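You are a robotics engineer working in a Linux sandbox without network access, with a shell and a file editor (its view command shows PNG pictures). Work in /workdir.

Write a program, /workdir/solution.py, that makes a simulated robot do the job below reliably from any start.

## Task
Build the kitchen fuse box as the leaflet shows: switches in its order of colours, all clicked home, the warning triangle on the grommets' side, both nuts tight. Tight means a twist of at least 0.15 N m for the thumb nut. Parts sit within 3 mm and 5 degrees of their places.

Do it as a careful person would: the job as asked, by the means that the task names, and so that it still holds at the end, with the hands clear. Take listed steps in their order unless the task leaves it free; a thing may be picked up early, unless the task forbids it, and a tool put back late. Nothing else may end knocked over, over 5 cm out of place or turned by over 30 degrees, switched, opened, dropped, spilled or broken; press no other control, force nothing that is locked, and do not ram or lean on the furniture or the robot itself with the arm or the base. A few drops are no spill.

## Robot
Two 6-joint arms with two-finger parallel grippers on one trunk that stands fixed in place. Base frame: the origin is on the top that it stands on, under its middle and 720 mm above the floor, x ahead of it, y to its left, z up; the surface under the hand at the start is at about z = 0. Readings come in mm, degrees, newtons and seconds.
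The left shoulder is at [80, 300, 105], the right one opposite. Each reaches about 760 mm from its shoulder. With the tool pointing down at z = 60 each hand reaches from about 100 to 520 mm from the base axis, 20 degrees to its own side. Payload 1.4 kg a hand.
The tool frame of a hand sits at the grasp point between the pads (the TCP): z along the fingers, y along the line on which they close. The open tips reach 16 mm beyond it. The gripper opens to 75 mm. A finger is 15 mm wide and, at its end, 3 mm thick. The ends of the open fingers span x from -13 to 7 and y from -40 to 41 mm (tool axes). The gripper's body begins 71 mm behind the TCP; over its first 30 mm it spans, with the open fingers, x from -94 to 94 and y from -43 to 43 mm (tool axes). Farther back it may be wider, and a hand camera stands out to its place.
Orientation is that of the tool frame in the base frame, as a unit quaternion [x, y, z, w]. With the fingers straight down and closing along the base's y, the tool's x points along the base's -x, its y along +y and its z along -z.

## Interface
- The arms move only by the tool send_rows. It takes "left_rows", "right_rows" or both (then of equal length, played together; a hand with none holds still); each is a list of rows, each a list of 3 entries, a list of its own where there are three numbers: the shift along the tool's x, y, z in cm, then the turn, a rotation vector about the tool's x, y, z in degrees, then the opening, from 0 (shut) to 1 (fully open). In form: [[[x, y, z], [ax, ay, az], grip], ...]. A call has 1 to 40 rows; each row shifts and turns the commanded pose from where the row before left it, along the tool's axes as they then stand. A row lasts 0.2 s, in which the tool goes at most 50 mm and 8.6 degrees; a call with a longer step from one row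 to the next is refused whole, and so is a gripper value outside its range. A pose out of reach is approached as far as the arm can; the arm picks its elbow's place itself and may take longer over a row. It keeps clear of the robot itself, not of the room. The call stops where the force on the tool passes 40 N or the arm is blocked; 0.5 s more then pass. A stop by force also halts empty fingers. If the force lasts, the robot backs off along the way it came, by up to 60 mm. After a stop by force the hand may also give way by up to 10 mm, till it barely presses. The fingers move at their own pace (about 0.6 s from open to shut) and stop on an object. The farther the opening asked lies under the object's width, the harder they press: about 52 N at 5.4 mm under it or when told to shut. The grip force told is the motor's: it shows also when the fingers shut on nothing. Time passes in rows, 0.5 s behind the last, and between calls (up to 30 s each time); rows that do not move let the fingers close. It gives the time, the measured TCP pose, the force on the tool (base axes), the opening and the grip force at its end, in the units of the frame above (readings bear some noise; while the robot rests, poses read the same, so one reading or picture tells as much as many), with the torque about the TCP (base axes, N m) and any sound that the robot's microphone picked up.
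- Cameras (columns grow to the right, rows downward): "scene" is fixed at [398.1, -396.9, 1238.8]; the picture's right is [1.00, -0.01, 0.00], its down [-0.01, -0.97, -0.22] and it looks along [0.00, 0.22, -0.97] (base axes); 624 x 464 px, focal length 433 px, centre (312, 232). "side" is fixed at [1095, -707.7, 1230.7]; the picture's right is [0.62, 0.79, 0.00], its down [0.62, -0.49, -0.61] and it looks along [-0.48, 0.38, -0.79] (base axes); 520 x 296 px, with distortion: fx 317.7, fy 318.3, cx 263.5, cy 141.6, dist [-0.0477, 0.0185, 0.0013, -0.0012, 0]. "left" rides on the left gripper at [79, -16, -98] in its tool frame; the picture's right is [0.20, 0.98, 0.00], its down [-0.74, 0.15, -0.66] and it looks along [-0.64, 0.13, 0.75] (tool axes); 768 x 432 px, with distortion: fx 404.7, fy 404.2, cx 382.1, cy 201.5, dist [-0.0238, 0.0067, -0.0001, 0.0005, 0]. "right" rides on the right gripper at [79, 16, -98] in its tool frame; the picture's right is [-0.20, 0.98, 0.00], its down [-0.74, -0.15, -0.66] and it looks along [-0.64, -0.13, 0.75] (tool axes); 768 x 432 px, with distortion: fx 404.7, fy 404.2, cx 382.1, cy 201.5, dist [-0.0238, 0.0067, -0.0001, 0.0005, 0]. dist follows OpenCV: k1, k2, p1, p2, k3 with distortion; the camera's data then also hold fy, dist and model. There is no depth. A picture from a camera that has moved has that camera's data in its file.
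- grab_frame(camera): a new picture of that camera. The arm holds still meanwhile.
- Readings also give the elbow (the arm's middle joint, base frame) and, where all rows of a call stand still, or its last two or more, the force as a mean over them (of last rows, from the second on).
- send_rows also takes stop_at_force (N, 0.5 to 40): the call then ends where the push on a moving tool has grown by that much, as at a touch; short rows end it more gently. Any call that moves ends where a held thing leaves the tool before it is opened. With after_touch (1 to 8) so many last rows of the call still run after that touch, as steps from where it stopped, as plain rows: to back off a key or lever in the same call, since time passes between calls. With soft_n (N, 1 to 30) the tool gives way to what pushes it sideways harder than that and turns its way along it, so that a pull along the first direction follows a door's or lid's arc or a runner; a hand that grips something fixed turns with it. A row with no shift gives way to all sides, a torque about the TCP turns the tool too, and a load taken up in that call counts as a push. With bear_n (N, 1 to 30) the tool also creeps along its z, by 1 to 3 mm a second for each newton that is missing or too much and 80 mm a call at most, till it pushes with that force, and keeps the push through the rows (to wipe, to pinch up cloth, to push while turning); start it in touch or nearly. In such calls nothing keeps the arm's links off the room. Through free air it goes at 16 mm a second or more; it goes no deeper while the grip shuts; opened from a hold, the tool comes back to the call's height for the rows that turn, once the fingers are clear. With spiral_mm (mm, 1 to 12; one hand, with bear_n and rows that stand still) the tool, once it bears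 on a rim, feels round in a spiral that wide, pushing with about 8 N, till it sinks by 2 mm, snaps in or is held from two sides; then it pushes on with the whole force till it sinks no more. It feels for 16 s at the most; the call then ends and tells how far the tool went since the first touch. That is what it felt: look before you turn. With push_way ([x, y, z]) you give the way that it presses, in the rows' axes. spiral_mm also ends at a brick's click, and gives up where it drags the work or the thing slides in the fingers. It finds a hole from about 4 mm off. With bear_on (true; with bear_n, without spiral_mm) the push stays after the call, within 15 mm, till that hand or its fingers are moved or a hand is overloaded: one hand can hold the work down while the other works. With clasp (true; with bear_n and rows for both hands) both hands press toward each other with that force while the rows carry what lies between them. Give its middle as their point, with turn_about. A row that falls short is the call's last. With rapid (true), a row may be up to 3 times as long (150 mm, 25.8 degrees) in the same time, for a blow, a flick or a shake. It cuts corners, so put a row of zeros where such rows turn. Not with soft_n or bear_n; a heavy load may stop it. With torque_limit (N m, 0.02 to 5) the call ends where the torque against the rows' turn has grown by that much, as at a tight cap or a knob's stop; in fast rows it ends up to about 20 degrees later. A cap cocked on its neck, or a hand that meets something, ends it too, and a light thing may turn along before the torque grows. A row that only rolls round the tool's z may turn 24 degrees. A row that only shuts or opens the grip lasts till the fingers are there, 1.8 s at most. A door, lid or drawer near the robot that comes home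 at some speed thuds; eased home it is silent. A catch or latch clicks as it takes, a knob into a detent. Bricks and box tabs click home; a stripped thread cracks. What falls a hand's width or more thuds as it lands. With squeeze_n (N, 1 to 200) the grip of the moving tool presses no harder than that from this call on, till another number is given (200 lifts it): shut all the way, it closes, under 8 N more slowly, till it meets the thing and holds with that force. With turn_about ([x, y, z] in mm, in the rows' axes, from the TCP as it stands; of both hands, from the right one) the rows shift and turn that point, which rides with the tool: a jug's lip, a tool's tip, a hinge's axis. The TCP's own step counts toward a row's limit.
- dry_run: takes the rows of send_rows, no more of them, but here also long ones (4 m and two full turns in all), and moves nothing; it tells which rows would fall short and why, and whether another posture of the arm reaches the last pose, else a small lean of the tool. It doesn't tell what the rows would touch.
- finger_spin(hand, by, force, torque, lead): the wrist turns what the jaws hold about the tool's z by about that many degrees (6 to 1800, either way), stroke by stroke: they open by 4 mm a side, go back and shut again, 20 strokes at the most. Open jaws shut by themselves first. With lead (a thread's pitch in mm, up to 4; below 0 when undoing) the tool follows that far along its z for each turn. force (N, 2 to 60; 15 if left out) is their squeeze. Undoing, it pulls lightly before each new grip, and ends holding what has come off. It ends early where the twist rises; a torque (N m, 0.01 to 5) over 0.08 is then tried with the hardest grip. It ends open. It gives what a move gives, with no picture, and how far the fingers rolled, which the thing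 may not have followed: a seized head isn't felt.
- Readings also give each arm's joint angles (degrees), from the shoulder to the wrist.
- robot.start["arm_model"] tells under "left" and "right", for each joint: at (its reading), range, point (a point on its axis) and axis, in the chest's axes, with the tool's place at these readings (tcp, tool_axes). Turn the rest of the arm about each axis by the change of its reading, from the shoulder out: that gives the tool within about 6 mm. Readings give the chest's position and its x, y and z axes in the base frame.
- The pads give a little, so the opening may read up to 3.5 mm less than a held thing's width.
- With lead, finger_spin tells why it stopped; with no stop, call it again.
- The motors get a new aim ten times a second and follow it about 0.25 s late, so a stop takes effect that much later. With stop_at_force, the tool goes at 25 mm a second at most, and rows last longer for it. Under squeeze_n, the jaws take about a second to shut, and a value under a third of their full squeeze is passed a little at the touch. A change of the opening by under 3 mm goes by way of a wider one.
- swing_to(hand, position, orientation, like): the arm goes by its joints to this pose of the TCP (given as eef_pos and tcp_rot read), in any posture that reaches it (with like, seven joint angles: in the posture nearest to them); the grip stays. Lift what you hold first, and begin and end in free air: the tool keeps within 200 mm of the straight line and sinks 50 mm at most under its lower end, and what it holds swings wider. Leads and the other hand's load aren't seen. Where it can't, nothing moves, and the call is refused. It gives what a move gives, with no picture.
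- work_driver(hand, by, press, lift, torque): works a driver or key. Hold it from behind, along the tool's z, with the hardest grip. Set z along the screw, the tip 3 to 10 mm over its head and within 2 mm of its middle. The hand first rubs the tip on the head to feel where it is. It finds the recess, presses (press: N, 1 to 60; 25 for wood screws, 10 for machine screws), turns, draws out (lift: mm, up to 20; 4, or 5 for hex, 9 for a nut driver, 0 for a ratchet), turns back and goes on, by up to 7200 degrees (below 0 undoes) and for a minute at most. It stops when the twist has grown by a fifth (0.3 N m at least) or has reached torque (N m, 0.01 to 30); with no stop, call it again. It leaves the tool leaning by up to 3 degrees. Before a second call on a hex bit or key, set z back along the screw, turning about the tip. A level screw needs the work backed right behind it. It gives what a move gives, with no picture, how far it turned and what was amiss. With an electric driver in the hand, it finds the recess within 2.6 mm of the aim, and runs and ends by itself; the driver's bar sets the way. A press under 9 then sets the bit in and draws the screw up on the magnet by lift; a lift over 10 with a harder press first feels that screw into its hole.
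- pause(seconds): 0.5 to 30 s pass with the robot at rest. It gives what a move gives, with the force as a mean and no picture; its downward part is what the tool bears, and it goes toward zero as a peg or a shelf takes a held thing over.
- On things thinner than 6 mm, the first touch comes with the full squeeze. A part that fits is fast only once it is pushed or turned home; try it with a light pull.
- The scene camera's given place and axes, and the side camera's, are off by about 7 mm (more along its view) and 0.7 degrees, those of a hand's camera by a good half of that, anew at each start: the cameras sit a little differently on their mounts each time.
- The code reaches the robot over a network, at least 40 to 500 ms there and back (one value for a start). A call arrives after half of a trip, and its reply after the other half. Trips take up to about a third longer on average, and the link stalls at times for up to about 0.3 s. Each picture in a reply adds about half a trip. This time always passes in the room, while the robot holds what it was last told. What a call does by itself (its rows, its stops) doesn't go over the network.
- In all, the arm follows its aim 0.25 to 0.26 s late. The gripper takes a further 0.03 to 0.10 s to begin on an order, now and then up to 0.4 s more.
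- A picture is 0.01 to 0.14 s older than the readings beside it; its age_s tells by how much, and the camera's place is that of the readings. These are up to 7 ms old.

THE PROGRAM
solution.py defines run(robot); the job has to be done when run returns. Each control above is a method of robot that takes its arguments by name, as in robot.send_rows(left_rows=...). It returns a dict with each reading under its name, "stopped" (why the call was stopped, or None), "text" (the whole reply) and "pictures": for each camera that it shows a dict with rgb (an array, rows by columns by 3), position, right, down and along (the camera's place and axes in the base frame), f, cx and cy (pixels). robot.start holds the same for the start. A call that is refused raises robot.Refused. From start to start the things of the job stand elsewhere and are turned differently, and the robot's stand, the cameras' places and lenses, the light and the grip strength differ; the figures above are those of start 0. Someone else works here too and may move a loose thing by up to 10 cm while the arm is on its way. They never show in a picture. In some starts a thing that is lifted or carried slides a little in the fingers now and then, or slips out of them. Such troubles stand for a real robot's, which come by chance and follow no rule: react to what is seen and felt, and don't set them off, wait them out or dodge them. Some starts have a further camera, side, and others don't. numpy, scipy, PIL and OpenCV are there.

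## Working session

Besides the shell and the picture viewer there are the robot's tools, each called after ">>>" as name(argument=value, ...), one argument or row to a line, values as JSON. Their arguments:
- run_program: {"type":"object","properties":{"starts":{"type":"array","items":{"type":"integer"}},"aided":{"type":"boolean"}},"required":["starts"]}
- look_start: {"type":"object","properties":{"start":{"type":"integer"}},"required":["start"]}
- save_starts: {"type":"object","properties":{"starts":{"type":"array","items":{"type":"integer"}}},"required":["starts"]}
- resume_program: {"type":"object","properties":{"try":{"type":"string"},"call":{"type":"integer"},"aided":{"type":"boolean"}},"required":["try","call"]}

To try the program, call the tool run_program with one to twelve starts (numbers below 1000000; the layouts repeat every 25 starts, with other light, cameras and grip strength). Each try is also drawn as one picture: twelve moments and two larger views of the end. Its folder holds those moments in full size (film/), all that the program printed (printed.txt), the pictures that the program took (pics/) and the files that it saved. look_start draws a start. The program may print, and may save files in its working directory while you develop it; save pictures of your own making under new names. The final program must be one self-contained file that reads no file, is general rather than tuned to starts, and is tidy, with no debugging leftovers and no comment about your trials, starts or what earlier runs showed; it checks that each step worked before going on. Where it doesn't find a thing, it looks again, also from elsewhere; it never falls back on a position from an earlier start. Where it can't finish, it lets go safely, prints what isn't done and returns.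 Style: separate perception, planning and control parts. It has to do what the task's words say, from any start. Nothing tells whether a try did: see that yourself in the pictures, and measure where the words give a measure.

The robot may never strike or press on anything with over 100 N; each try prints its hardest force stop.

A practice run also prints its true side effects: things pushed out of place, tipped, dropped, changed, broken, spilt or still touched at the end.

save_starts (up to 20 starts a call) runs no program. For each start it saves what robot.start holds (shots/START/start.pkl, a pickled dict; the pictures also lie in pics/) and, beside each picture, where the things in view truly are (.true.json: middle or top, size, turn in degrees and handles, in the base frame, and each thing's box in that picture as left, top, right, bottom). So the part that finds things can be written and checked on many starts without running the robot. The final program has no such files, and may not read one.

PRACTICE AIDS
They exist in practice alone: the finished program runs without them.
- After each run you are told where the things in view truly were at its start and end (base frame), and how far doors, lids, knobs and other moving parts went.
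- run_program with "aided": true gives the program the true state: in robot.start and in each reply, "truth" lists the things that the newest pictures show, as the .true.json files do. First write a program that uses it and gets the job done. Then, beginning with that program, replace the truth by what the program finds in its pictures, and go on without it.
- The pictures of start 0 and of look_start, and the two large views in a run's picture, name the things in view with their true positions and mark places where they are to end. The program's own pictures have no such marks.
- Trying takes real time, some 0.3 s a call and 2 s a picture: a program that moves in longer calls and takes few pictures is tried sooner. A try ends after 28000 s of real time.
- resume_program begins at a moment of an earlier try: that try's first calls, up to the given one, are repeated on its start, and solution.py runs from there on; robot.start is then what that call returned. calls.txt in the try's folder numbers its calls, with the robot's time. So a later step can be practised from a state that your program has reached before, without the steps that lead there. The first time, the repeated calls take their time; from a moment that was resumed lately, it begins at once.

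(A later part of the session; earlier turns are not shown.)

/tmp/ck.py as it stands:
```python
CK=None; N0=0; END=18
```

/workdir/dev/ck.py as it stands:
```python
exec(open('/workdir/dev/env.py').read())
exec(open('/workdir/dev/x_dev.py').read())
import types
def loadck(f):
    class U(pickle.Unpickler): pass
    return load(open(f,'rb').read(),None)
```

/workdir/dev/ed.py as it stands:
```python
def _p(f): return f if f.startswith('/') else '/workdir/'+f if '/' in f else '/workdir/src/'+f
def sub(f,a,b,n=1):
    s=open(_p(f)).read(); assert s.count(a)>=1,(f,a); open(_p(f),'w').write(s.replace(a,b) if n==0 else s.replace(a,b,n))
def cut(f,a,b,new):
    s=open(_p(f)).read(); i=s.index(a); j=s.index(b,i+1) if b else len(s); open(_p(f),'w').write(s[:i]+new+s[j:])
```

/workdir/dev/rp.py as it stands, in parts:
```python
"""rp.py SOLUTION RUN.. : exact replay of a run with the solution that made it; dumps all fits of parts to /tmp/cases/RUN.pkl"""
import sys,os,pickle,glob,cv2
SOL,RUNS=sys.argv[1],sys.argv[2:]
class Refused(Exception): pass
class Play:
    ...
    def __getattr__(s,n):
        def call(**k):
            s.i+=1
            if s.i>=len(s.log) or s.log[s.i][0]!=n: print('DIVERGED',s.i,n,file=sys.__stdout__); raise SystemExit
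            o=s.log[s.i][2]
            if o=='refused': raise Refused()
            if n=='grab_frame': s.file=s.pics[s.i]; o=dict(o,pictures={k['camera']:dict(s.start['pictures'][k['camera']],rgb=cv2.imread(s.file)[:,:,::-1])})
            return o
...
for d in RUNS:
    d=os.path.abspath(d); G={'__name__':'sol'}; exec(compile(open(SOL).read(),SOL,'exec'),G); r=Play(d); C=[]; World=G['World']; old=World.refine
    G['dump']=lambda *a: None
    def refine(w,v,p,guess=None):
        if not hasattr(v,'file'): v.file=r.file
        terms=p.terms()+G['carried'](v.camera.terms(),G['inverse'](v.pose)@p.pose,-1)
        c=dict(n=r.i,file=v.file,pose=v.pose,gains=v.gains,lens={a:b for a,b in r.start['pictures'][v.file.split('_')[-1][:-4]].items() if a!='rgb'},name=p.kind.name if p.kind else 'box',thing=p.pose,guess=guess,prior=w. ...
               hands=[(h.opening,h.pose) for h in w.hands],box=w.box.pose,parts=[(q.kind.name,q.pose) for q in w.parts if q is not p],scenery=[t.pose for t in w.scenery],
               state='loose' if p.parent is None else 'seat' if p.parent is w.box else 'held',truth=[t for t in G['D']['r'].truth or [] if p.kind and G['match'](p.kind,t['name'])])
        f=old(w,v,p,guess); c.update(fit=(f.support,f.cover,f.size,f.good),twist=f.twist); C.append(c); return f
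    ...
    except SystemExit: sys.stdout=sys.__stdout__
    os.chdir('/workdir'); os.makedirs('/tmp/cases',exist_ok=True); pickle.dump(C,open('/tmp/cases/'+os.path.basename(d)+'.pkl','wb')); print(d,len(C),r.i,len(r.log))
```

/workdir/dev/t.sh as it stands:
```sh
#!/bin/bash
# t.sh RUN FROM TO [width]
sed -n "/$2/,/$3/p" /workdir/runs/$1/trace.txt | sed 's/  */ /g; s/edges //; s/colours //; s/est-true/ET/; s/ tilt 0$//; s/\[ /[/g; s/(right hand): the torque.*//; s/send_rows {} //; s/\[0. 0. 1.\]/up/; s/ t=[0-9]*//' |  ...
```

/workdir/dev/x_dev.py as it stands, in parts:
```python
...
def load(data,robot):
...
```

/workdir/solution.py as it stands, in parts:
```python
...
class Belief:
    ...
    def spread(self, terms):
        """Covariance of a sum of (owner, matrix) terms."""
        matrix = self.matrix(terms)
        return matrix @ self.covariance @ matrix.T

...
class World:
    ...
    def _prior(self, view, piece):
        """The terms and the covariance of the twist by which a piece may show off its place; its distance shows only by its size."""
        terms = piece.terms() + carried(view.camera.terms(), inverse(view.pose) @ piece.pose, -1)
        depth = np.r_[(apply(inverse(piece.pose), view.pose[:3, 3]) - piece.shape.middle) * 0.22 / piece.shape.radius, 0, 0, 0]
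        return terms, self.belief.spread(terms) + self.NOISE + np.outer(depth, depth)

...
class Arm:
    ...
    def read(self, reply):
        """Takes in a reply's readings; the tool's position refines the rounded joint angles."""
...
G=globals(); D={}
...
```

View /workdir/view/a.png

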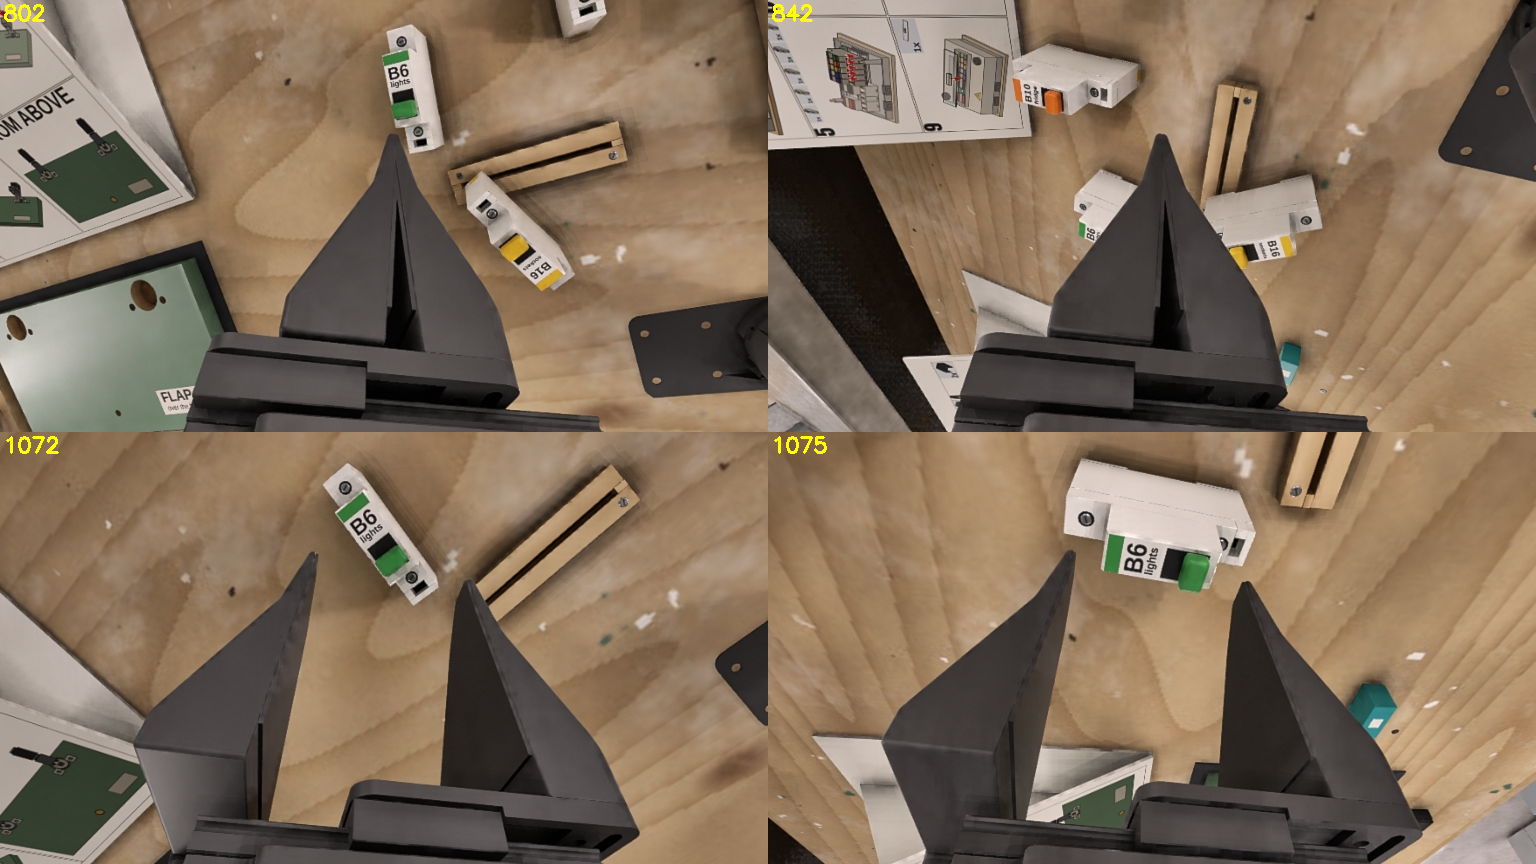

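```bash
cd /workdir; cat src/42_search.py; grep -n "holder" runs/029_start20/trace.txt | cut -c1-140 | head -12
```

```text
# ======================================================================================================
# Perception: finding things
# ======================================================================================================

WORK_AREA = np.array([380, 680])
UNSURVEYED = Thing(Shape([block((-200, 900), both(1300), (0, 85), GREY),
                          prism('y', [(400, 85), (900, 85), (900, 190), (600, 190)], *both(1300), GREY)]), np.eye(4))


def rightness(view, shape, pose, screens):
    """How much better a shape suits a view at a pose than turned round."""
    return preference(view, Thing(shape, pose), Thing(shape, pose @ HALF_TURN), screens)


def best_fit(view, shape, candidates, screens, across):
    """The best good fit, and its pose, from candidate poses on the table; (NO_FIT, None) where there is none."""
    def fitted(pose):
        fit = align(view, Thing(shape, pose), screens, on_table(pose, across, 5, across / 2, across / 4))
        return (fit, pose @ from_twist(fit.twist)) if fit.good else (NO_FIT, None)

    fit, pose = max(map(fitted, candidates), key=lambda result: result[0].score, default=(NO_FIT, None))
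    return fitted(pose @ HALF_TURN) if fit.good and rightness(view, shape, pose, screens) < 0 else (fit, pose)


def find_box(view, screens, expected=None):
    """Where the fuse box's base is in a view, anywhere before the robot or about at an expected pose; None if it isn't."""
    if expected is None:
        centre, radius, yaws = np.array([330.0, 0]), (230, 420), range(0, 360, 10)
    else:
        centre, radius, yaws = expected[:2, 3], 90, yaw_of(expected) + np.arange(-15, 16, 5)
    shape = base_shape()
    found = template_search(view, shape, [turn('z', yaw) for yaw in yaws], centre, radius, screens)
    return best_fit(view, shape, [pose for _, pose in found], screens, 8 if expected is None else 16)[1]


def find_stands(view, box, screens):
    """The leaflet stands in a view; they face the robot."""
    stands, shape, headings = [], stand_shape(), [turn('z', yaw) for yaw in range(-110, -69, 5)]
    for _ in range(2):
        found = [(score, Thing(shape, pose)) for y in (-600, 0, 600) for score, pose in
                 template_search(view, shape, headings, box[:2, 3] + [90, y], (130, 300), screens + stands, 1)]
        score, stand = max(found, key=lambda result: result[0])
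        if score < 0.5:
            break
        stand.pose = stand.pose @ from_twist(align(view, stand, screens + stands, on_table(stand.pose, 12, 3)).twist)
        stands.append(stand)
    return stands


def shown_share(view, thing, screens):
    return in_sight(view, view.pose, screens, upper_points(thing)).mean()


def see_through(view, thing, margin=3):
    """Share of a thing's place in a view that shows the bare table for a margin around, though the thing should hide it."""
    offset = thing.middle - view.pose[:3, 3]
    if offset @ view.pose[:3, 2] < 0.5 * np.linalg.norm(offset):
        return 0.0
    grid = pixel_grid(view, thing, 900)
    _, colour, _, owner = cast([thing], view.pose[:3, 3], view.rays(grid))
    opaque = (owner == 0) & (colour[:, None] != [WOOD, PALE_WOOD, BROWN, GLASS, BRASS, NICKEL]).any(2).all(1)
    columns, rows = grid.reshape(-1, 2)[opaque].astype(int).T
    return float((view.bareness[rows, columns] > 1.2 + margin * view.focal[0] / np.linalg.norm(offset)).sum() / (opaque.sum() + 40))


def spill(view, thing, colour):
    """Share of a narrow band round a thing in a view that shows a colour, as it would if the thing were part of a larger one."""
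    scale = view.focal[0] / np.linalg.norm(thing.middle - view.pose[:3, 3])
    body = painted(thing.shape, np.ones(len(thing.shape.solids)), np.zeros(3), view.project(apply(thing.pose, thing.shape.corners)), view.size)
    apart = cv2.distanceTransform((body < 0).astype(np.uint8), cv2.DIST_L2, 3) - 1
    tones = tone(view.rgb[(apart > 2 * scale) & (apart < 7 * scale)])
    return float((likeness(tones, colour) > np.maximum(likeness(tones, BROWN), 0.3)).sum() / (len(tones) + 1))


def remoteness(box, points):
    """About 0 for points within the working ground round the box, and 1 at its border."""
    return (((points - box.middle)[..., :2] / [400, 600]) ** 12).sum(-1)


class Sighting(Thing):
    """A kind of part that fits a view at a pose, where its key colour shows at a pixel."""

    def __init__(self, kind, seed, score, pose):
        super().__init__(kind.shape, pose)
        self.kind, self.seed, self.score = kind, seed, score

    def clashes(self, thing):
        def enters(a, b):
            points = apply(inverse(b.pose) @ a.pose, a.shape.skin)
            return ((points > b.shape.corners.min(0) + 3.5) & (points < b.shape.corners.max(0) - 3.5)).all(1).any()

        if self.kind.holder and thing.shape is self.kind.holder.shape:
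            return False
        return enters(self, thing) or enters(thing, self) or np.linalg.norm(self.middle - thing.middle) < 9


class Review:
    """Checks the loose parts in a view, forgets those that are gone and looks for those that are missing.

    A part that fits badly or is not proven yet has to compete with all that looks alike. A new part must not stand
    where one of the witnesses, which are earlier views, shows the bare table.
    """

    STEP = 3
    RANGE = 520
    LIKELY = 0.88

    def __init__(self, world, view, witnesses=()):
        self.world, self.view, self.witnesses, self.origin = world, view, list(witnesses), view.pose[:3, 3]
        self.confirmed, self.doubted = [], {}
        for part in sorted(world.loose(), key=self._distance):
            self._check(part)
        self.wanted = world.unsure(world.kinds) + [part.kind for part in self.doubted]
        if self.wanted:
            self._search()
        for part, score in self.doubted.items():
            part.proven |= score > 0
            part.score -= 0.2 * (score == 0 and shown_share(view, part, world.screens(part)) > 0.6)
            if part.score < self.LIKELY - 0.05:
                world.forget(part)
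        self.confirmed = [part for part in self.confirmed if part in world.parts]

    def _distance(self, thing):
        return np.linalg.norm(thing.middle - self.origin)

    def _merit(self, kind, pose, fit):
        """1 for a fit at its kind's par; less for a part that would have been knocked over or lies far off."""
        doubts = 0.15 * (pose[2, 2] < 0.7 and not kind.holder) + 0.3 * min(remoteness(self.world.box, pose[:3, 3]), 1.5)
        return 1 + fit.score - kind.par - doubts if fit.good else 0.0

    def _check(self, part):
        world, view = self.world, self.view
        share = shown_share(view, part, world.screens(part))
        if share < 0.2 or self._distance(part) > self.RANGE:
            return
        fit = world.track(view, part, on_table(part.pose, 4, 5)) if share > 0.5 else world.refine(view, part)
        if rightness(view, part.shape, part.pose, world.screens(part)) < -0.15 if fit.good else see_through(view, part) > 0.2:
            return world.forget(part)
        if fit.good:
            self.confirmed.append(part)
        score = self._merit(part.kind, part.pose, fit)
        anew = not part.proven and unit(part.middle - self.origin) @ part.first_ray < 0.975
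        if share > 0.6:
            part.score = max(part.score, score)
            part.proven |= anew and score > 1.25
            if not fit.good or anew and not part.proven:
                self.doubted[part] = score

    def _search(self):
        view, size = self.view, self.view.size // self.STEP
        self.pixels = (np.stack(np.meshgrid(np.arange(size[0]), np.arange(size[1])), -1) + 0.5) * self.STEP - 0.5
        self.rays = view.rays(self.pixels)
        tones = tone(cv2.resize(view.rgb, tuple(size), interpolation=cv2.INTER_AREA))
        self.likes = {colour: likeness(tones, colour) for colour in PALETTE}
        self.best = np.max(list(self.likes.values()), 0)
        ground = view.on_level(self.pixels, 20).reshape(size[1], size[0], 3)
        distance = np.linalg.norm(ground - self.origin, axis=2)
        self.areas = (self.STEP * distance / view.focal[0]) ** 2
        self.open = (distance < self.RANGE + 60) & (np.abs(ground[..., :2] - self.world.box.pose[:2, 3]) < WORK_AREA + 50).all(2)
        self._explain(self.world.things(*self.doubted) + view.arms)
        for family in ('bright', 'dark', 'pale'):
            if any(kind.family == family for kind in self.wanted):
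                for sighting in self._sightings([kind for kind in self.world.kinds if kind.family == family]):
                    self._adopt(sighting)
            self._explain([part for part, score in self.doubted.items() if part.kind.family == family and score])

    def _explain(self, things):
        covered = cast(things, self.origin, self.rays)[3].reshape(self.open.shape) >= 0
        self.open &= cv2.dilate(covered.astype(np.uint8), np.ones((3, 3))) == 0

    def _seeds(self, kind):
        """The middles of the unexplained patches that have the kind's key colour and a likely size, largest first.

        A holder has no such patch; it is screwed down square to the box, and its pattern is scanned for.
        """
        if not kind.grasps:
            headings = [turn('z', yaw_of(self.world.box.pose) + angle) for angle in (0, 90)]
            centre = self.view.on_level(self.view.size * [0.5, 0.4], 0)[0, :2]
            found = template_search(self.view, kind.shape, headings, centre, 220, self.world.screens(), 1)
            return [self.view.project(apply(pose, kind.key_point)) for score, pose in found if score > 0.27]
        like = self.likes[kind.key]
        count, labels = cv2.connectedComponents((self.open & (like > 0.45) & (like > 0.7 * self.best)).astype(np.uint8))
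        areas = np.bincount(labels.ravel(), self.areas.ravel())
        likely = [label for label in range(1, count) if 0.12 < areas[label] / kind.key_area < 5]
        return [self.pixels[labels == label].mean(0) for label in sorted(likely, key=lambda label: -areas[label])[:4]]

    def _sighting(self, kind, seed):
        rivals = [part for part, score in self.doubted.items() if not score or cast([part], self.origin, self.view.rays(seed))[3][0] == 0]
        screens, sightings = self.world.screens(*rivals), []
        for rest, shape in zip(kind.rests, kind.guises):
            anchor, upright = apply(rest, kind.key_point), rest is kind.rests[0]
            poses = [turn('z', yaw) @ shift(*-anchor[:2]) @ rest for yaw in range(0, 360 // len(kind.twins) if upright else 360, 12)]
            found = template_search(self.view, shape, poses, self.view.on_level(seed, anchor[2])[0, :2], 24, screens, 2)
            poses = [pose for score, pose in found if score > 0.27 and self._possible(Thing(kind.shape, pose), screens, 0.25)]
            fit, pose = best_fit(self.view, shape, poses[:1 + (upright or bool(kind.holder))], screens, 4)
            score = self._merit(kind, pose, fit) if fit.good else 0
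            if score > self.LIKELY and self._possible(Thing(kind.shape, kind.laid(pose)), screens, 0.12 + max(score - 1, 0) / 2):
                sightings.append(Sighting(kind, seed, score - 0.8 * max(spill(self.view, Thing(shape, pose), kind.key) - 0.1, 0), pose))
        return max((sighting for sighting in sightings if sighting.score > self.LIKELY), key=lambda sighting: sighting.score, default=None)

    def _possible(self, thing, screens, tolerance):
        return ((np.abs(thing.middle - self.world.box.middle)[:2] < WORK_AREA).all() and shown_share(self.view, thing, screens) > 0.45
                and see_through(self.view, thing) < tolerance and all(see_through(witness, thing, 4.5) < tolerance for witness in self.witnesses))

    def _sightings(self, rivals):
        """Sightings of the wanted kinds among some rivals, and of the other rivals at the same places; the best first."""
        found = []
        for kind in sorted(rivals, key=lambda kind: kind not in self.wanted):
            for seed in self._seeds(kind):
                near = [other for other in found if np.linalg.norm(other.seed - seed) * self._distance(other) < 22 * self.view.focal[0]]
                if (near or kind in self.wanted) and not any(other.kind is kind and other.score > 1.1 for other in near):
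                    found += filter(None, [self._sighting(kind, seed)])
        return sorted(found, key=lambda sighting: -sighting.score)

    def _adopt(self, sighting):
        """Adds a part for a sighting, in the place of less likely ones if need be."""
        world, kind = self.world, sighting.kind
        losers = [part for part in self.doubted if sighting.clashes(part)]
        if any(self.doubted[part] > sighting.score - 0.06 for part in losers) or any(map(sighting.clashes, world.things(*self.doubted))):
            return
        if not world.missing([kind]) and not any(part.kind is kind for part in losers):
            losers += sorted(world.loose(kind), key=lambda part: part.score)[:1]
            if not losers or losers[-1].kind is not kind or losers[-1].score > sighting.score - 0.06:
                return
        for part in losers:
            world.forget(part)
            self.doubted.pop(part, None)
        ray = unit(sighting.middle - self.origin)
        if kind.holder and sighting.pose[2, 2] > 0.9 and world.missing([kind.holder]):
            world.add(kind.holder, kind.holder.laid(sighting.pose), 5, sighting.score, ray)
        part = world.add(kind, kind.laid(sighting.pose), 10, sighting.score, ray)
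        if not world.refine(self.view, part, sighting.pose).good:
            return world.forget(part)
        self._explain([part])


class Ground:
    """What a series of views has shown of the table, cell by cell."""

    PITCH = 10

    def __init__(self, world):
        self.world = world
        xs, ys = (middle + np.arange(-half, half + 1, self.PITCH) for middle, half in zip(world.box.middle, WORK_AREA))
        self.cells = np.stack(np.meshgrid(xs, ys, [0]), -1)[:, :, 0]
        self.bare, self.pale = np.zeros((2,) + self.cells.shape[:2], bool)
        self.looks, self.views = 2.0 * self._under([fence for fence in world.fences if fence is not UNSURVEYED]), {}

    def _under(self, things):
        covered = np.zeros(self.bare.shape, np.uint8)
        for thing in things:
            corners = (apply(thing.pose, thing.shape.corners) - self.cells[0, 0])[:, :2] / self.PITCH
            cv2.fillConvexPoly(covered, cv2.convexHull(np.rint(corners).astype(np.int32)), 1)
        return cv2.dilate(covered, np.ones((3, 3))) > 0

    def _hidden(self, things, origin, which):
        hidden = np.zeros(which.shape, bool)
        hidden[which] = cast(things, origin, unit(self.cells[which] - origin))[3] >= 0
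        return hidden

    def take_in(self, view):
        origin, pixels = view.pose[:3, 3], view.project(self.cells)
        distance = np.linalg.norm(self.cells - origin, axis=2)
        shown = view.inside(pixels) & ((self.cells - origin) @ view.pose[:3, 2] > 0.3 * distance) & (origin[2] > 0.3 * distance)
        shown &= ~self._hidden(view.arms, origin, shown)
        self.bare |= shown & (cv2.remap(view.bareness, pixels.astype(np.float32), None, cv2.INTER_NEAREST) > 4 * view.focal[0] / distance)
        self.pale |= shown & (likeness(tone(view.sample(pixels)), WHITE) > 0.6)
        self.looks += shown & (distance < Review.RANGE - 60)
        self.views[view] = shown

    def _foreign(self):
        """The cells at which something showed that is neither the table nor a known thing, and those under known things."""
        things = self.world.things()
        foreign, taken = np.zeros(self.bare.shape, bool), self._under(things)
        for view, shown in self.views.items():
            asked = shown & ~self.bare & ~taken & ~foreign
            foreign |= asked & ~self._hidden(things, view.pose[:3, 3], asked)
        return foreign, taken

    def next_target(self, near):
        """Points where a look is most likely to find something, with a liking for those close to a point."""
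        foreign, taken = self._foreign()
        doubt = np.where(self.bare, 0.004, np.where(foreign, 1, 0.15)) * ~taken * 0.25 ** self.looks
        doubt = np.maximum(doubt, self._under([part for part in self.world.loose() if not part.sure]) * 0.5 ** self.looks)
        doubt /= 1 + 10 * remoteness(self.world.box, self.cells)
        chances = np.sqrt(cv2.GaussianBlur(doubt, (0, 0), 5)) / (1 + np.linalg.norm(self.cells - near, axis=2) / 400)
        around = np.linalg.norm(self.cells - self.cells.reshape(-1, 3)[chances.argmax()], axis=2)
        self.looks += 0.7 * (around < 80)
        weights = (doubt * np.exp(-(around / 110) ** 2)).ravel() + 1e-30
        return self.cells.reshape(-1, 3)[np.random.default_rng(0).choice(len(weights), 30, p=weights / weights.sum())] + [0, 0, 15]

    def fences(self):
        """Blocks over foreign things, high ones over pale things, and beyond the ground that was surveyed."""
        foreign = cv2.morphologyEx(self._foreign()[0].astype(np.uint8), cv2.MORPH_OPEN, np.ones((3, 3))) > 0
        tall = cv2.morphologyEx((foreign & self.pale).astype(np.uint8), cv2.MORPH_OPEN, np.ones((5, 5))) > 0
        blocks = [block((-200, 900), (side * WORK_AREA[1], side * 1300) + self.world.box.pose[1, [3, 3]], (0, 130), GREY) for side in (-1, 1)]
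        for mask, height in ((foreign, 28), (tall, 150)):
            for column in range(0, mask.shape[1], 3):
                ends = np.flatnonzero(np.diff(np.r_[0, mask[:, column:column + 3].any(1), 0])).reshape(-1, 2)
                xs = self.cells[0, column, 0] + np.array([-0.5, 2.5]) * self.PITCH
                blocks += [block(xs, self.cells[0, 0, 1] + (run - 0.5) * self.PITCH, (0, height), GREY) for run in ends]
        return [Thing(Shape([solid]), np.eye(4)) for solid in blocks]
36:    [77 t=249] ADD comb holder [230. 427.   6.] [0. 0. 1.] 1.25 
80:  PART comb holder [229. 428.   6.] 1.32 True 
499:    [905 t=2375] fit comb holder edges 0.21 of 280, colours 0.57 [ 2.49 -0.24  0.03 -0.01  0.01  0.31] BAD 
525:    [975 t=2570] fit comb holder edges 0.11 of 177, colours 0.48 [ 0.32 -0.22 -1.1  -0.24 -0.27 -0.06] BAD 
529:    [981 t=2584] fit comb holder edges 0.22 of 436, colours 0.60 [-3.32  4.75 -0.19  0.11  0.22 -0.33] BAD 
530:    [981 t=2584] FORGET comb holder [250. 429.   5.] 1.32
540:  [1004 t=2643] surveyed, missing ['comb holder'] wall 4444 robot 2163
577:    [1072 t=2820] ADD comb holder [228. 416.   6.] [0. 0. 1.] 0.90 
592:    [1095 t=2889] FORGET comb holder [229. 427.   6.] 1.01
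627:  [1172 t=3138] surveyed, missing ['comb holder'] wall 5006 robot 2561
658:  [1244 t=3364] surveyed, missing ['comb holder'] wall 5250 robot 2718
685:  [1282 t=3439] surveyed, missing ['green breaker', 'comb holder'] wall 6475 robot 2966
```

```bash
cd /workdir; for d in runs/029_start* runs/028_start*; do echo "$d: $(grep -c 'left the tool' $d/trace.txt) $(awk '/=== seat/{s=$5" "$6} /^Trying.*left the tool/{printf "%s; ", s}' $d/trace.txt | cut -c1-150)"; done; echo; for d in runs/029_start*; do echo $d $(awk '/ insert| set down/{h=1} /SEATED|take |Trying/{h=0} h&&/ fit /&&!/fit box/&&!/BAD/{ l=$0; sub(/.*colours [0-9.]* \[/,"",l); sub(/\].*/,"",l); n=split(l,a," "); if (a[1]^2+a[2]^2+a[3]^2>12 || a[4]^2+a[5]^2>16) printf "%s:%s%s ", $1,$4,$5}' $d/trace.txt) | cut -c1-260; done; cat /tmp/rp?.log
```

```text
runs/029_start0: 0 
runs/029_start10: 2 15 thumb; 
runs/029_start11: 25 15 thumb; 15 thumb; 15 thumb; 15 thumb; 15 thumb; 15 thumb; 15 thumb; 15 thumb; 15 thumb; 
runs/029_start12: 14 15 thumb; 15 thumb; 15 thumb; 15 thumb; 15 thumb; 15 thumb; 
runs/029_start19: 4 15 thumb; 15 thumb; 
runs/029_start2: 0 
runs/029_start20: 2 9 yellow; 
runs/029_start3: 8 15 thumb; 15 thumb; 15 thumb; 15 thumb; 
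runs/029_start4: 0 
runs/029_start5: 0 
runs/029_start6: 0 
runs/029_start8: 6 15 thumb; 15 thumb; 15 thumb; 
runs/028_start0: 0 
runs/028_start1: 0 
runs/028_start2: 0 
runs/028_start6: 0 

runs/029_start0
runs/029_start10 [351:blackleakage [464:orangebreaker [610:fusebox [1006:clearwindow
runs/029_start11 [516:busbarcomb
runs/029_start12 [465:blackleakage [496:purplebreaker [636:greenbreaker [828:thumbnut [830:thumbnut [837:thumbnut
runs/029_start19
runs/029_start2 [642:busbarcomb
runs/029_start20 [621:surgeprotector [752:bluebreaker [778:yellowbreaker [1024:yellowbreaker
runs/029_start3
runs/029_start4 [391:surgeprotector [559:yellowbreaker
runs/029_start5
runs/029_start6 [809:thumbnut
runs/029_start8 [626:busbarcomb
```

```bash
cd /workdir; dev/t.sh 029_start11 "seat 15" "seat 16" 150 | grep -v "fit fuse box cover\|fit box" | awk '/insert/{c++} c<=2' | cut -c1-140 | sed -n 1,30p;  dev/t.sh 029_start8 "seat 15" "seat 16" 150 | grep -v "fit fuse box cover\|fit box" | grep -n "sweep\|Trying\|stopped\|tighten" | sed 's/off F.*//' | sed -n 18,50p
```

```text
[664] === seat 15 thumb nut wall 3231 robot 1444
 [667] take thumb nut [269. -196. 9.] left slant 22 width 24 at [-2.15 3.73 21.66]
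 [670] fit thumb nut 0.66 of 80, 0.84 [-1.36 -0.34 2.84 0.04 0.08 2.9 ] 
 [673] fit thumb nut 0.44 of 91, 0.68 [-1.99 2.22 -0.43 0.14 0.14 0.49] 
 settled 1.13 [676] off F [2.2, -5.4, 0.5] w 37.1 snap
 settled 0.49 [679] off F [0.4, -1.2, 0.6] w 37.1 snap
 [680] width 23.9
 [680] insert
 [684] fit thumb nut 0.47 of 79, 0.71 [-0.02 -0.03 0.12 0.54 0.26 -0.04] 
 [686] fit thumb nut 0.51 of 79, 0.74 [-0.06 0.04 0.03 0.03 0.05 0.01] 
 settled 0.90 [686] off [0.08 0.45 15.32 0.05 0.06 31.99] F [-1.7, 0.3, -1.2] w 23.9 snap
 push 3 [688] off [-0.18 -0.54 12.79 0.54 -0.46 31.96] F [-3.6, 1.4, -0.8] w 23.9 
 [690] fit thumb nut 0.52 of 79, 0.75 [-0.27 0.31 0.21 0.17 0.14 0.03] 
 settled 0.92 [694] off [0.46 0.37 16.68 0.13 -0.13 31.85] F [0.9, -0.2, -0.4] w 23.9 
 push 3 [696] off [-1. -1.12 12.45 0.13 -0.09 32.16] F [-2.0, 0.8, 1.5] w 23.9 
 [698] fit thumb nut 0.53 of 79, 0.75 [0.11 -0.2 -0.08 -0.18 -0.06 -0.03] 
 settled 0.74 [699] off [0.77 0.8 17.1 0.09 -0.02 31.77] F [-0.9, -0.1, -1.5] w 23.9 
 push 3 [701] off [0.97 -0.92 12.48 0.13 -0.03 31.91] F [0.6, 0.0, 1.8] w 23.9 
 [703] fit thumb nut 0.49 of 79, 0.74 [-0.05 0.12 0.05 0.12 0.01 0.01] 
 settled 0.81 [704] off [-0.39 -0.33 15.85 0.31 0.07 31.99] F [1.1, -0.1, -0.1] w 23.9 
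 push 3 [706] off [-1.43 -1.55 12.44 0.01 0.1 31.8 ] F [1.2, 0.0, 2.5] w 23.9 
 [708] fit thumb nut 0.49 of 79, 0.73 [0.07 -0.06 -0.03 -0.1 -0.13 -0. ] 
 settled 0.62 [711] off [0.35 -0.93 16.2 -0.1 0.48 31.97] F [-0.9, 0.7, -1.0] w 23.9 
 push 3 [713] off [0.59 -2.35 12.24 0.26 -0.23 31.79] F [-4.8, 2.7, 0.7] w 23.9 
 [715] fit thumb nut 0.51 of 79, 0.74 [-0.15 0.22 0.13 0.13 0.04 0.05] 
 settled 1.22 [725] off [-0.41 1.29 15.34 -0. 0.9 32.21] F [0.1, 0.6, 0.2] w 23.9 
 push 3 [727] off [-0.42 0.73 13.72 0.65 -0.41 32.03] F [-2.7, 0.7, -0.3] w 23.9 
Trying again, as the thumb nut does not go in.
 [729] set down at [390. 320. 0.] up
 [733] fit thumb nut 0.20 of 66, 0.48 [3.7 -4.99 -1.82 -9.89 -5.94 0.05] BAD 
43: sweep 28 twist -0.08 M [-0.01, -0.13, 0.08] j6 -90 9.1 [892] 
44: sweep 1 twist -0.13 M [-0.15, -0.24, 0.02] j6 -92 53.9 [895] 
45: sweep 1 twist -0.14 M [-0.13, -0.26, 0.06] j6 -95 53.2 [896] 
48: sweep 28 twist -0.17 M [-0.01, -0.15, 0.05] j6 -89 14.3 [904] 
49: sweep 1 twist -0.11 M [0.04, -0.19, 0.09] j6 -92 56.4 [907] 
50: sweep 1 twist -0.08 M [0.08, -0.22, 0.08] j6 -95 55.9 [908] 
52: sweep 28 twist -0.15 M [-0.06, -0.13, 0.11] j6 -90 15.1 [915] 
53: sweep 1 twist -0.11 M [0.0, -0.07, 0.06] j6 -92 56.0 [918] 
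54: sweep 1 twist -0.01 M [0.04, 0.08, 0.1] j6 -95 55.8 [919] 
56: sweep 28 twist -0.27 M [0.05, -0.04, 0.24] j6 -89 17.1 [926] 
57: sweep 1 twist -0.19 M [0.23, 0.4, 0.35] j6 -91 55.8 [929] 
58: sweep 1 twist -0.25 M [0.13, 0.43, 0.33] j6 -93 56.2 [930] 
61: sweep 28 twist -0.29 M [-0.04, -0.12, 0.23] j6 -89 12.8 [938] 
62: sweep 1 twist -0.30 M [0.11, 0.5, 0.37] j6 -90 53.8 [941] 
63: sweep 1 twist -0.37 M [0.02, 0.17, 0.37] j6 -91 53.7 [942] 
65: sweep 28 twist -0.22 M [0.05, 0.13, 0.24] j6 -89 15.0 [949] 
66: sweep 1 twist -0.39 M [0.04, 0.34, 0.37] j6 -90 54.8 [952] 
67: sweep 1 twist -0.39 M [-0.07, 0.36, 0.33] j6 -91 54.9 [953] 
69: sweep 28 twist -0.15 M [0.01, -0.1, 0.1] j6 -90 11.9 [960] 
70: sweep 1 twist -0.37 M [-0.07, 0.29, 0.42] j6 -91 53.4 [963] 
71: sweep 1 twist -0.32 M [0.0, -0.1, 0.25] j6 -92 54.4 [964] 
74: sweep 28 twist -0.15 M [-0.04, -0.02, 0.09] j6 -89 13.6 [972] 
75: sweep 1 twist -0.35 M [-0.12, 0.36, 0.38] j6 -91 55.4 [975] 
76: sweep 1 twist -0.30 M [0.01, 0.6, 0.44] j6 -92 56.1 [976] 
78: sweep 28 twist -0.12 M [0.04, 0.05, 0.16] j6 -90 13.8 [983] 
79: sweep 1 twist -0.41 M [0.03, 0.23, 0.46] j6 -91 56.4 [986] 
80: sweep 1 twist -0.32 M [0.1, 0.05, 0.37] j6 -92 56.2 [987] 
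82: sweep 28 twist -0.18 M [0.06, -0.06, 0.15] j6 -89 13.7 [994] 
83: sweep 1 twist -0.40 M [-0.05, 0.29, 0.47] j6 -90 56.3 [997] 
84: sweep 1 twist -0.39 M [-0.08, 0.4, 0.47] j6 -92 56.0 [998] 
87: sweep 28 twist -0.17 M [0.01, -0.07, 0.17] j6 -89 13.9 [1006] 
88: sweep 1 twist -0.42 M [-0.1, 0.34, 0.42] j6 -90 55.6 [1009] 
89: sweep 1 twist -0.35 M [-0.03, 0.21, 0.43] j6 -92 55.9 [1010] 
```

```bash
cd /workdir; python - <<'E'
import pickle,glob,cv2,numpy as np
ims=[]
for run,n in (('11',684),('11',686),('11',690),('12',828),('12',830),('6',809)):
    d='/workdir/runs/029_start'+run; L=pickle.load(open(d+'/log.pkl','rb'))
    pics=sorted((f for f in glob.glob(d+'/pics/*.png') if not f.split('/')[-1].startswith('000')),key=lambda f:int(f.split('/')[-1].split('_')[0]))
    P=dict(zip([l[3] for l in L if l[0]=='grab_frame'],pics)); im=cv2.imread(P[n])[20:260,264:504]
    im=cv2.resize((255*(im/255)**0.6).astype(np.uint8),(500,500),interpolation=cv2.INTER_CUBIC); cv2.putText(im,f'{run} {n}',(3,20),0,0.7,(0,255,255),2); ims.append(im)
cv2.imwrite('view/a.png',np.vstack([np.hstack(ims[:3]),np.hstack(ims[3:])]))
E
cat /tmp/rp?.log
```

```text
(no output)
```

View /workdir/view/a.png

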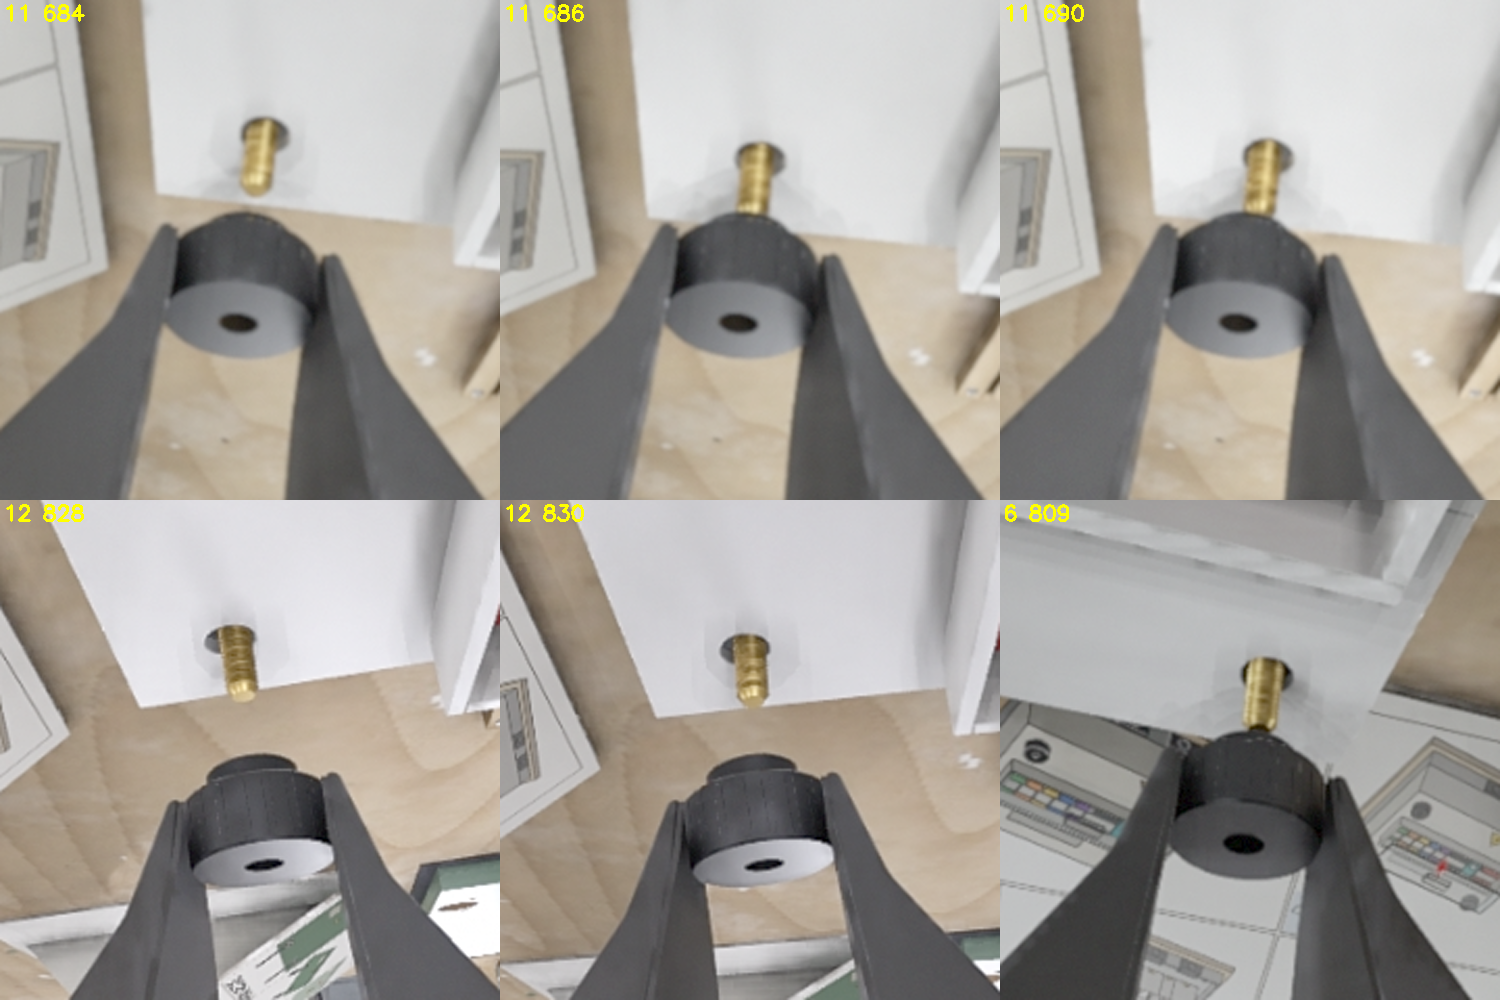

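```bash
cd /workdir; sed -n 175,290p src/30_views.py; cat /tmp/rp?.log; ps aux | grep "rp.py" | grep -v timeout | cut -c1-200; ls /tmp/cases
```

```text
        return len(self.index)

    def _measure(self, view, tangent):
        offsets = np.arange(-self.reach - 3, self.reach + 4)
        line = self.pixels[:, None] + offsets[None, :, None] * self.normals[:, None]
        profile = sum(view.sample(line + k * tangent[:, None]) for k in (-1.5, 0, 1.5)) / 3
        slope = np.linalg.norm(profile[:, 3:-1] - profile[:, 1:-3], axis=2)
        left, here, right = slope[:, :-2], slope[:, 1:-1], slope[:, 2:]
        before, after = tone(profile[:, 1:-5]), tone(profile[:, 5:-1])
        strength = here / (profile[:, 3:-3].mean(2) + 60)
        fit = strength ** 2 / (strength ** 2 + 0.1 ** 2)
        for seen, expected in zip((before, after), self.sides):
            fit *= 0.25 + 0.75 * np.exp(-colour_misfit(seen, expected[:, None]) / 6)
        step = (after - before) - (self.sides[1] - self.sides[0])[:, None]
        room = [0.3, 0.1, 0.15] + 0.45 * np.abs(self.sides[1] - self.sides[0]) + np.outer(np.maximum(*map(leeway, self.sides)), [1, 0, 0])
        fit *= 0.1 + 0.9 * np.exp(-((step / room[:, None]) ** 2).sum(2) / 2)
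        peak = (here >= left) & (here > right) & view.inside(line[:, 3:-3])
        self.fit = np.where(peak, fit, 0)
        self.offsets = offsets[3:-3] + np.clip(0.5 * (right - left) / np.maximum(2 * here - left - right, 1e-6), -0.5, 0.5)

    def misses(self, view, pose):
        """How far the edge points lie along their normals from where they were, given a pose in the camera's frame."""
        return ((view.pixels(apply(pose, self.points)) - self.pixels) * self.normals).sum(1)

    def slopes(self, view, pose):
        """Change of those offsets with a twist of the thing in its own frame."""
        seen = apply(pose, self.points)
        pull = self.normals * view.focal / seen[:, 2:]
        pull = np.c_[pull, -(pull * seen[:, :2]).sum(1) / seen[:, 2]] @ pose[:3, :3]
        return np.c_[pull, np.cross(self.points, pull)]

    def match(self, misses, spread):
        """For each point the way to the edge that fits best, and the trust in it."""
        way = self.offsets - misses[:, None]
        chance = self.fit * np.exp(-0.5 * (way / spread) ** 2)
        best = chance.argmax(1)
        rows = np.arange(len(best))
        top = chance[rows, best]
        return way[rows, best], self.weight * top / (chance.sum(1) + 0.15)

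    def support(self, misses, spread=1.2):
        """Share of the outline that the picture bears out."""
        chance = (self.fit * np.exp(-0.5 * ((self.offsets - misses[:, None]) / spread) ** 2)).max(1)
        return float(self.weight @ np.minimum(chance / 0.4, 1) / self.weight.sum())


def likeness(tones, colour):
    """How much tones look like a colour, from 0 to 1."""
    return np.exp(-colour_misfit(tones, tone(np.array(colour) * [0.9, 0.88, 0.87])) / 4)


def painted(shape, labels, eye, places, size):
    """A picture of a shape's solids, each with its label, where its corners show at the places; -1 elsewhere.

    The eye's place in the shape's frame tells which solids lie in front.
    """
    canvas = np.full(size[::-1], -1, np.int16)
    corners = np.split(np.rint(places * 8).astype(np.int32), np.cumsum([len(solid.corners) for solid in shape.solids])[:-1])
    apart = np.maximum(np.maximum(shape.bounds[:, 0] - eye, eye - shape.bounds[:, 1]), 0)
    for index in np.argsort(-(apart @ [1e-3, 1e-3, 1])):
        cv2.fillConvexPoly(canvas, cv2.convexHull(corners[index]), int(labels[index]), shift=3)
    return canvas


def template_search(view, shape, rests, centre, radius, screens, count=4):
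    """Poses on the table near a centre at which the shape's colours fit the picture best, as (score, pose).

    The rests are the poses about the origin to try; the screens are things that may hide the shape.
    The radius may differ between x and y.
    """
    origin = view.pose[:3, 3]
    poses = shift(*centre) @ np.array(rests)
    corners = apply(poses, shape.corners)
    level = float(corners[..., 2].min() + corners[..., 2].max()) / 2
    pitch = max(shape.radius / 22, np.linalg.norm(np.r_[centre, level] - origin) / view.focal[0])
    shadows = origin[:2] + (corners - origin)[..., :2] * (level - origin[2]) / np.minimum(corners[..., 2:] - origin[2], -20) - centre
    shadows = np.clip(shadows, *both(3 * shape.radius)) / pitch
    lows, highs = np.floor(shadows.min(1)).astype(int) - 4, np.ceil(shadows.max(1)).astype(int) + 5
    span = (np.ones(2) * radius / pitch).astype(int) + 1
    first, last = lows.min(0) - span, highs.max(0) + span
    ground = np.stack(np.meshgrid(*(middle + pitch * np.arange(*ends) for middle, *ends in zip(centre, first, last)), [level]), -1)[:, :, 0]
    pixels = view.project(ground)
    tones = tone(view.sample(pixels))
    depth, _, _, owner = cast(screens, origin, unit(ground[::2, ::2] - origin).reshape(-1, 3))
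    hidden = ((owner >= 0) & (depth < np.linalg.norm(ground[::2, ::2] - origin, axis=2).ravel())).reshape(ground[::2, ::2].shape[:2])
    hidden = hidden.repeat(2, 0).repeat(2, 1)[:ground.shape[0], :ground.shape[1]]
    shown = view.inside(pixels) & ~hidden & ((ground - origin) @ view.pose[:3, 2] > 20)
    colours, labels = np.unique([solid.colour for solid in shape.solids], axis=0, return_inverse=True)
    wood = likeness(tones, WOOD)
    maps = [np.where(shown, like / (like + wood + 0.03), 0.3).astype(np.float32) for like in (likeness(tones, colour) for colour in colours)]
    results = []
    for pose, shadow, low, high in zip(poses, shadows, lows, highs):
        label = painted(shape, labels, apply(inverse(pose), origin), shadow - low, high - low)
        areas = np.bincount(label[label >= 0], minlength=len(colours))
        body = (label >= 0).astype(np.uint8)
        ring = (cv2.dilate(body, np.ones((7, 7))) - body).astype(np.float32)
        shares = np.sqrt(areas) / np.sqrt(areas).sum()
        window = tuple(slice(start, end) for start, end in zip(low - span - first, high + span - first))[::-1]
        score = 0
        for index in np.flatnonzero(areas):
            mask = ((label == index) * shares[index] / areas[index]).astype(np.float32)
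            if index == areas.argmax():
                mask -= 0.4 * ring / ring.sum()
            score = score + cv2.matchTemplate(maps[index][window], mask, cv2.TM_CCORR)
        row, column = np.unravel_index(score.argmax(), score.shape)
        results.append((float(score.max()), shift(*((column, row) - span) * pitch) @ pose))
    best = []
    for score, pose in sorted(results, key=lambda result: -result[0]):
        if len(best) < count and all(gap(pose, other)[0] > shape.radius / 4 or gap(pose, other)[1] > 16 for _, other in best):
            best.append((score, pose))
    return best
agent     8827  0.0  0.0   4320  2696 ?        S    05:10   0:00 grep rp.py
028_start0.pkl
028_start1.pkl
028_start2.pkl
028_start6.pkl
```

```bash
cd /workdir; pkill -f "dev/rp.py"; sleep 1; pkill -f "dev/rp.py"; sleep 1; pkill -f "dev/rp.py";  sleep 1; pkill -f "dev/rp.py"; cat dev/mk.sh; python - <<'E'
exec(open('/workdir/dev/ed.py').read())
f='/workdir/dev/rp.py'
sub(f,'''SOL,RUNS=sys.argv[1],sys.argv[2:]''','''import base64; RUNS=sys.argv[1:]''')
sub(f,'''"""rp.py SOLUTION RUN.. :''','''"""rp.py RUN:SEAT:CALLS.. :''')
sub(f,'''            if s.i>=len(s.log) or s.log[s.i][0]!=n:''','''            if s.i>s.end: raise SystemExit
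            if s.i>=len(s.log) or s.log[s.i][0]!=n:''')
sub(f,'''    d=os.path.abspath(d); G={'__name__':'sol'}; exec(compile(open(SOL).read(),SOL,'exec'),G); r=Play(d); C=[];''','''    d,seat,calls=d.split(':'); d='/workdir/runs/'+d; SOL=d+'/solution.py'; G={'__name__':'sol'}; exec(compile(open(SOL).read(),SOL,'exec'),G); r=Play(d); C=[]
    if seat: ck=glob.glob(f'{d}/ck_{seat}_*.bin')[0]; G['CK']=base64.b64encode(open(ck,'rb').read()); r.i=G['N0']=int(ck[:-4].split('_')[-1])
    r.end=r.i+int(calls);''')
sub(f,'''prior=w.belief.spread(terms)+w.NOISE''','''prior=w._prior(v,p)[1]''')
sub(f,'''os.path.basename(d)+'.pkl',''','''os.path.basename(d)+'-'+seat+'.pkl',''')
E
export OMP_NUM_THREADS=1 OPENBLAS_NUM_THREADS=1; ps aux | grep -c "rp.py"; (time python dev/rp.py 029_start6:15:150 029_start11:15:110 029_start10:17:100 029_start0:15:30 029_start3:15:30 029_start19:15:30) 2>&1 | tail -12 & (python dev/rp.py 029_start12:15:80 029_start2:15:60 029_start2:17:60 029_start4:17:60 029_start0:17:60 029_start8:15:30 029_start4:15:30 029_start10:15:30 2>&1 | tail -12); wait
```

```text
#!/bin/bash
# mk.sh END [checkpoint.bin]
cd /workdir
if [ -n "$2" ]; then N0=$(basename $2 .bin | awk -F_ '{print $NF}'); echo "CK='$(base64 -w0 $2)'; N0=$N0; END=$1" > /tmp/ck.py; echo "resume at call $N0"; else echo "CK=None; N0=0; END=$1" > /tmp/ck.py; fi
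dev/build.sh dev/x_dev.py /tmp/ck.py
1
done 18 retries 0|The fuse box is built.|[24 t=2796] wall 12 robot 0|
/workdir/runs/029_start2 15 1159 1160
done 18 retries 0|The fuse box is built.|[34 t=3335] wall 10 robot 0|
/workdir/runs/029_start4 15 1214 1215
done 18 retries 0|The fuse box is built.|[27 t=2783] wall 9 robot 0|
/workdir/runs/029_start0 15 1141 1142
done 15 retries 0|  [29 t=2190] tighten left 0|[30 t=2201] wall 14 robot 0|
/workdir/runs/029_start8 22 831 3486
done 15 retries 0|  [29 t=2414] tighten right 22|[30 t=2426] wall 14 robot 0|
/workdir/runs/029_start4 20 819 1215
done 15 retries 0|    push 4 [100 t=2950] off [-0.44  0.65 10.43  0.32 -0.06  0.12] F [-1.7, -0.2, 2.8] w 10.9 |[100 t=2950] wall 18 robot 0|
/workdir/runs/029_start10 19 663 1111
done 17 retries 0|    push 4 [100 t=2950] off [-0.44  0.65 10.43  0.32 -0.06  0.12] F [-1.7, -0.2, 2.8] w 10.9 |[100 t=2950] wall 18 robot 0|
/workdir/runs/029_start10 42 1085 1111
done 15 retries 0|  [30 t=1933] tighten right 11|[30 t=1933] wall 13 robot 0|
/workdir/runs/029_start0 20 756 1142
done 15 retries 0|  [28 t=2225] tighten left 0|[30 t=2237] wall 6 robot 0|
/workdir/runs/029_start3 18 832 3379
done 15 retries 0|    [28 t=2308] fit thumb nut edges 0.79 of 68, colours 0.76 [ 0.42  0.23  3.79 -0.05  2.79 -0.17]  |[30 t=2316] wall 7 robot 0|
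/workdir/runs/029_start19 17 794 3715

real	2m40.197s
user	2m34.460s
sys	0m2.764s
```

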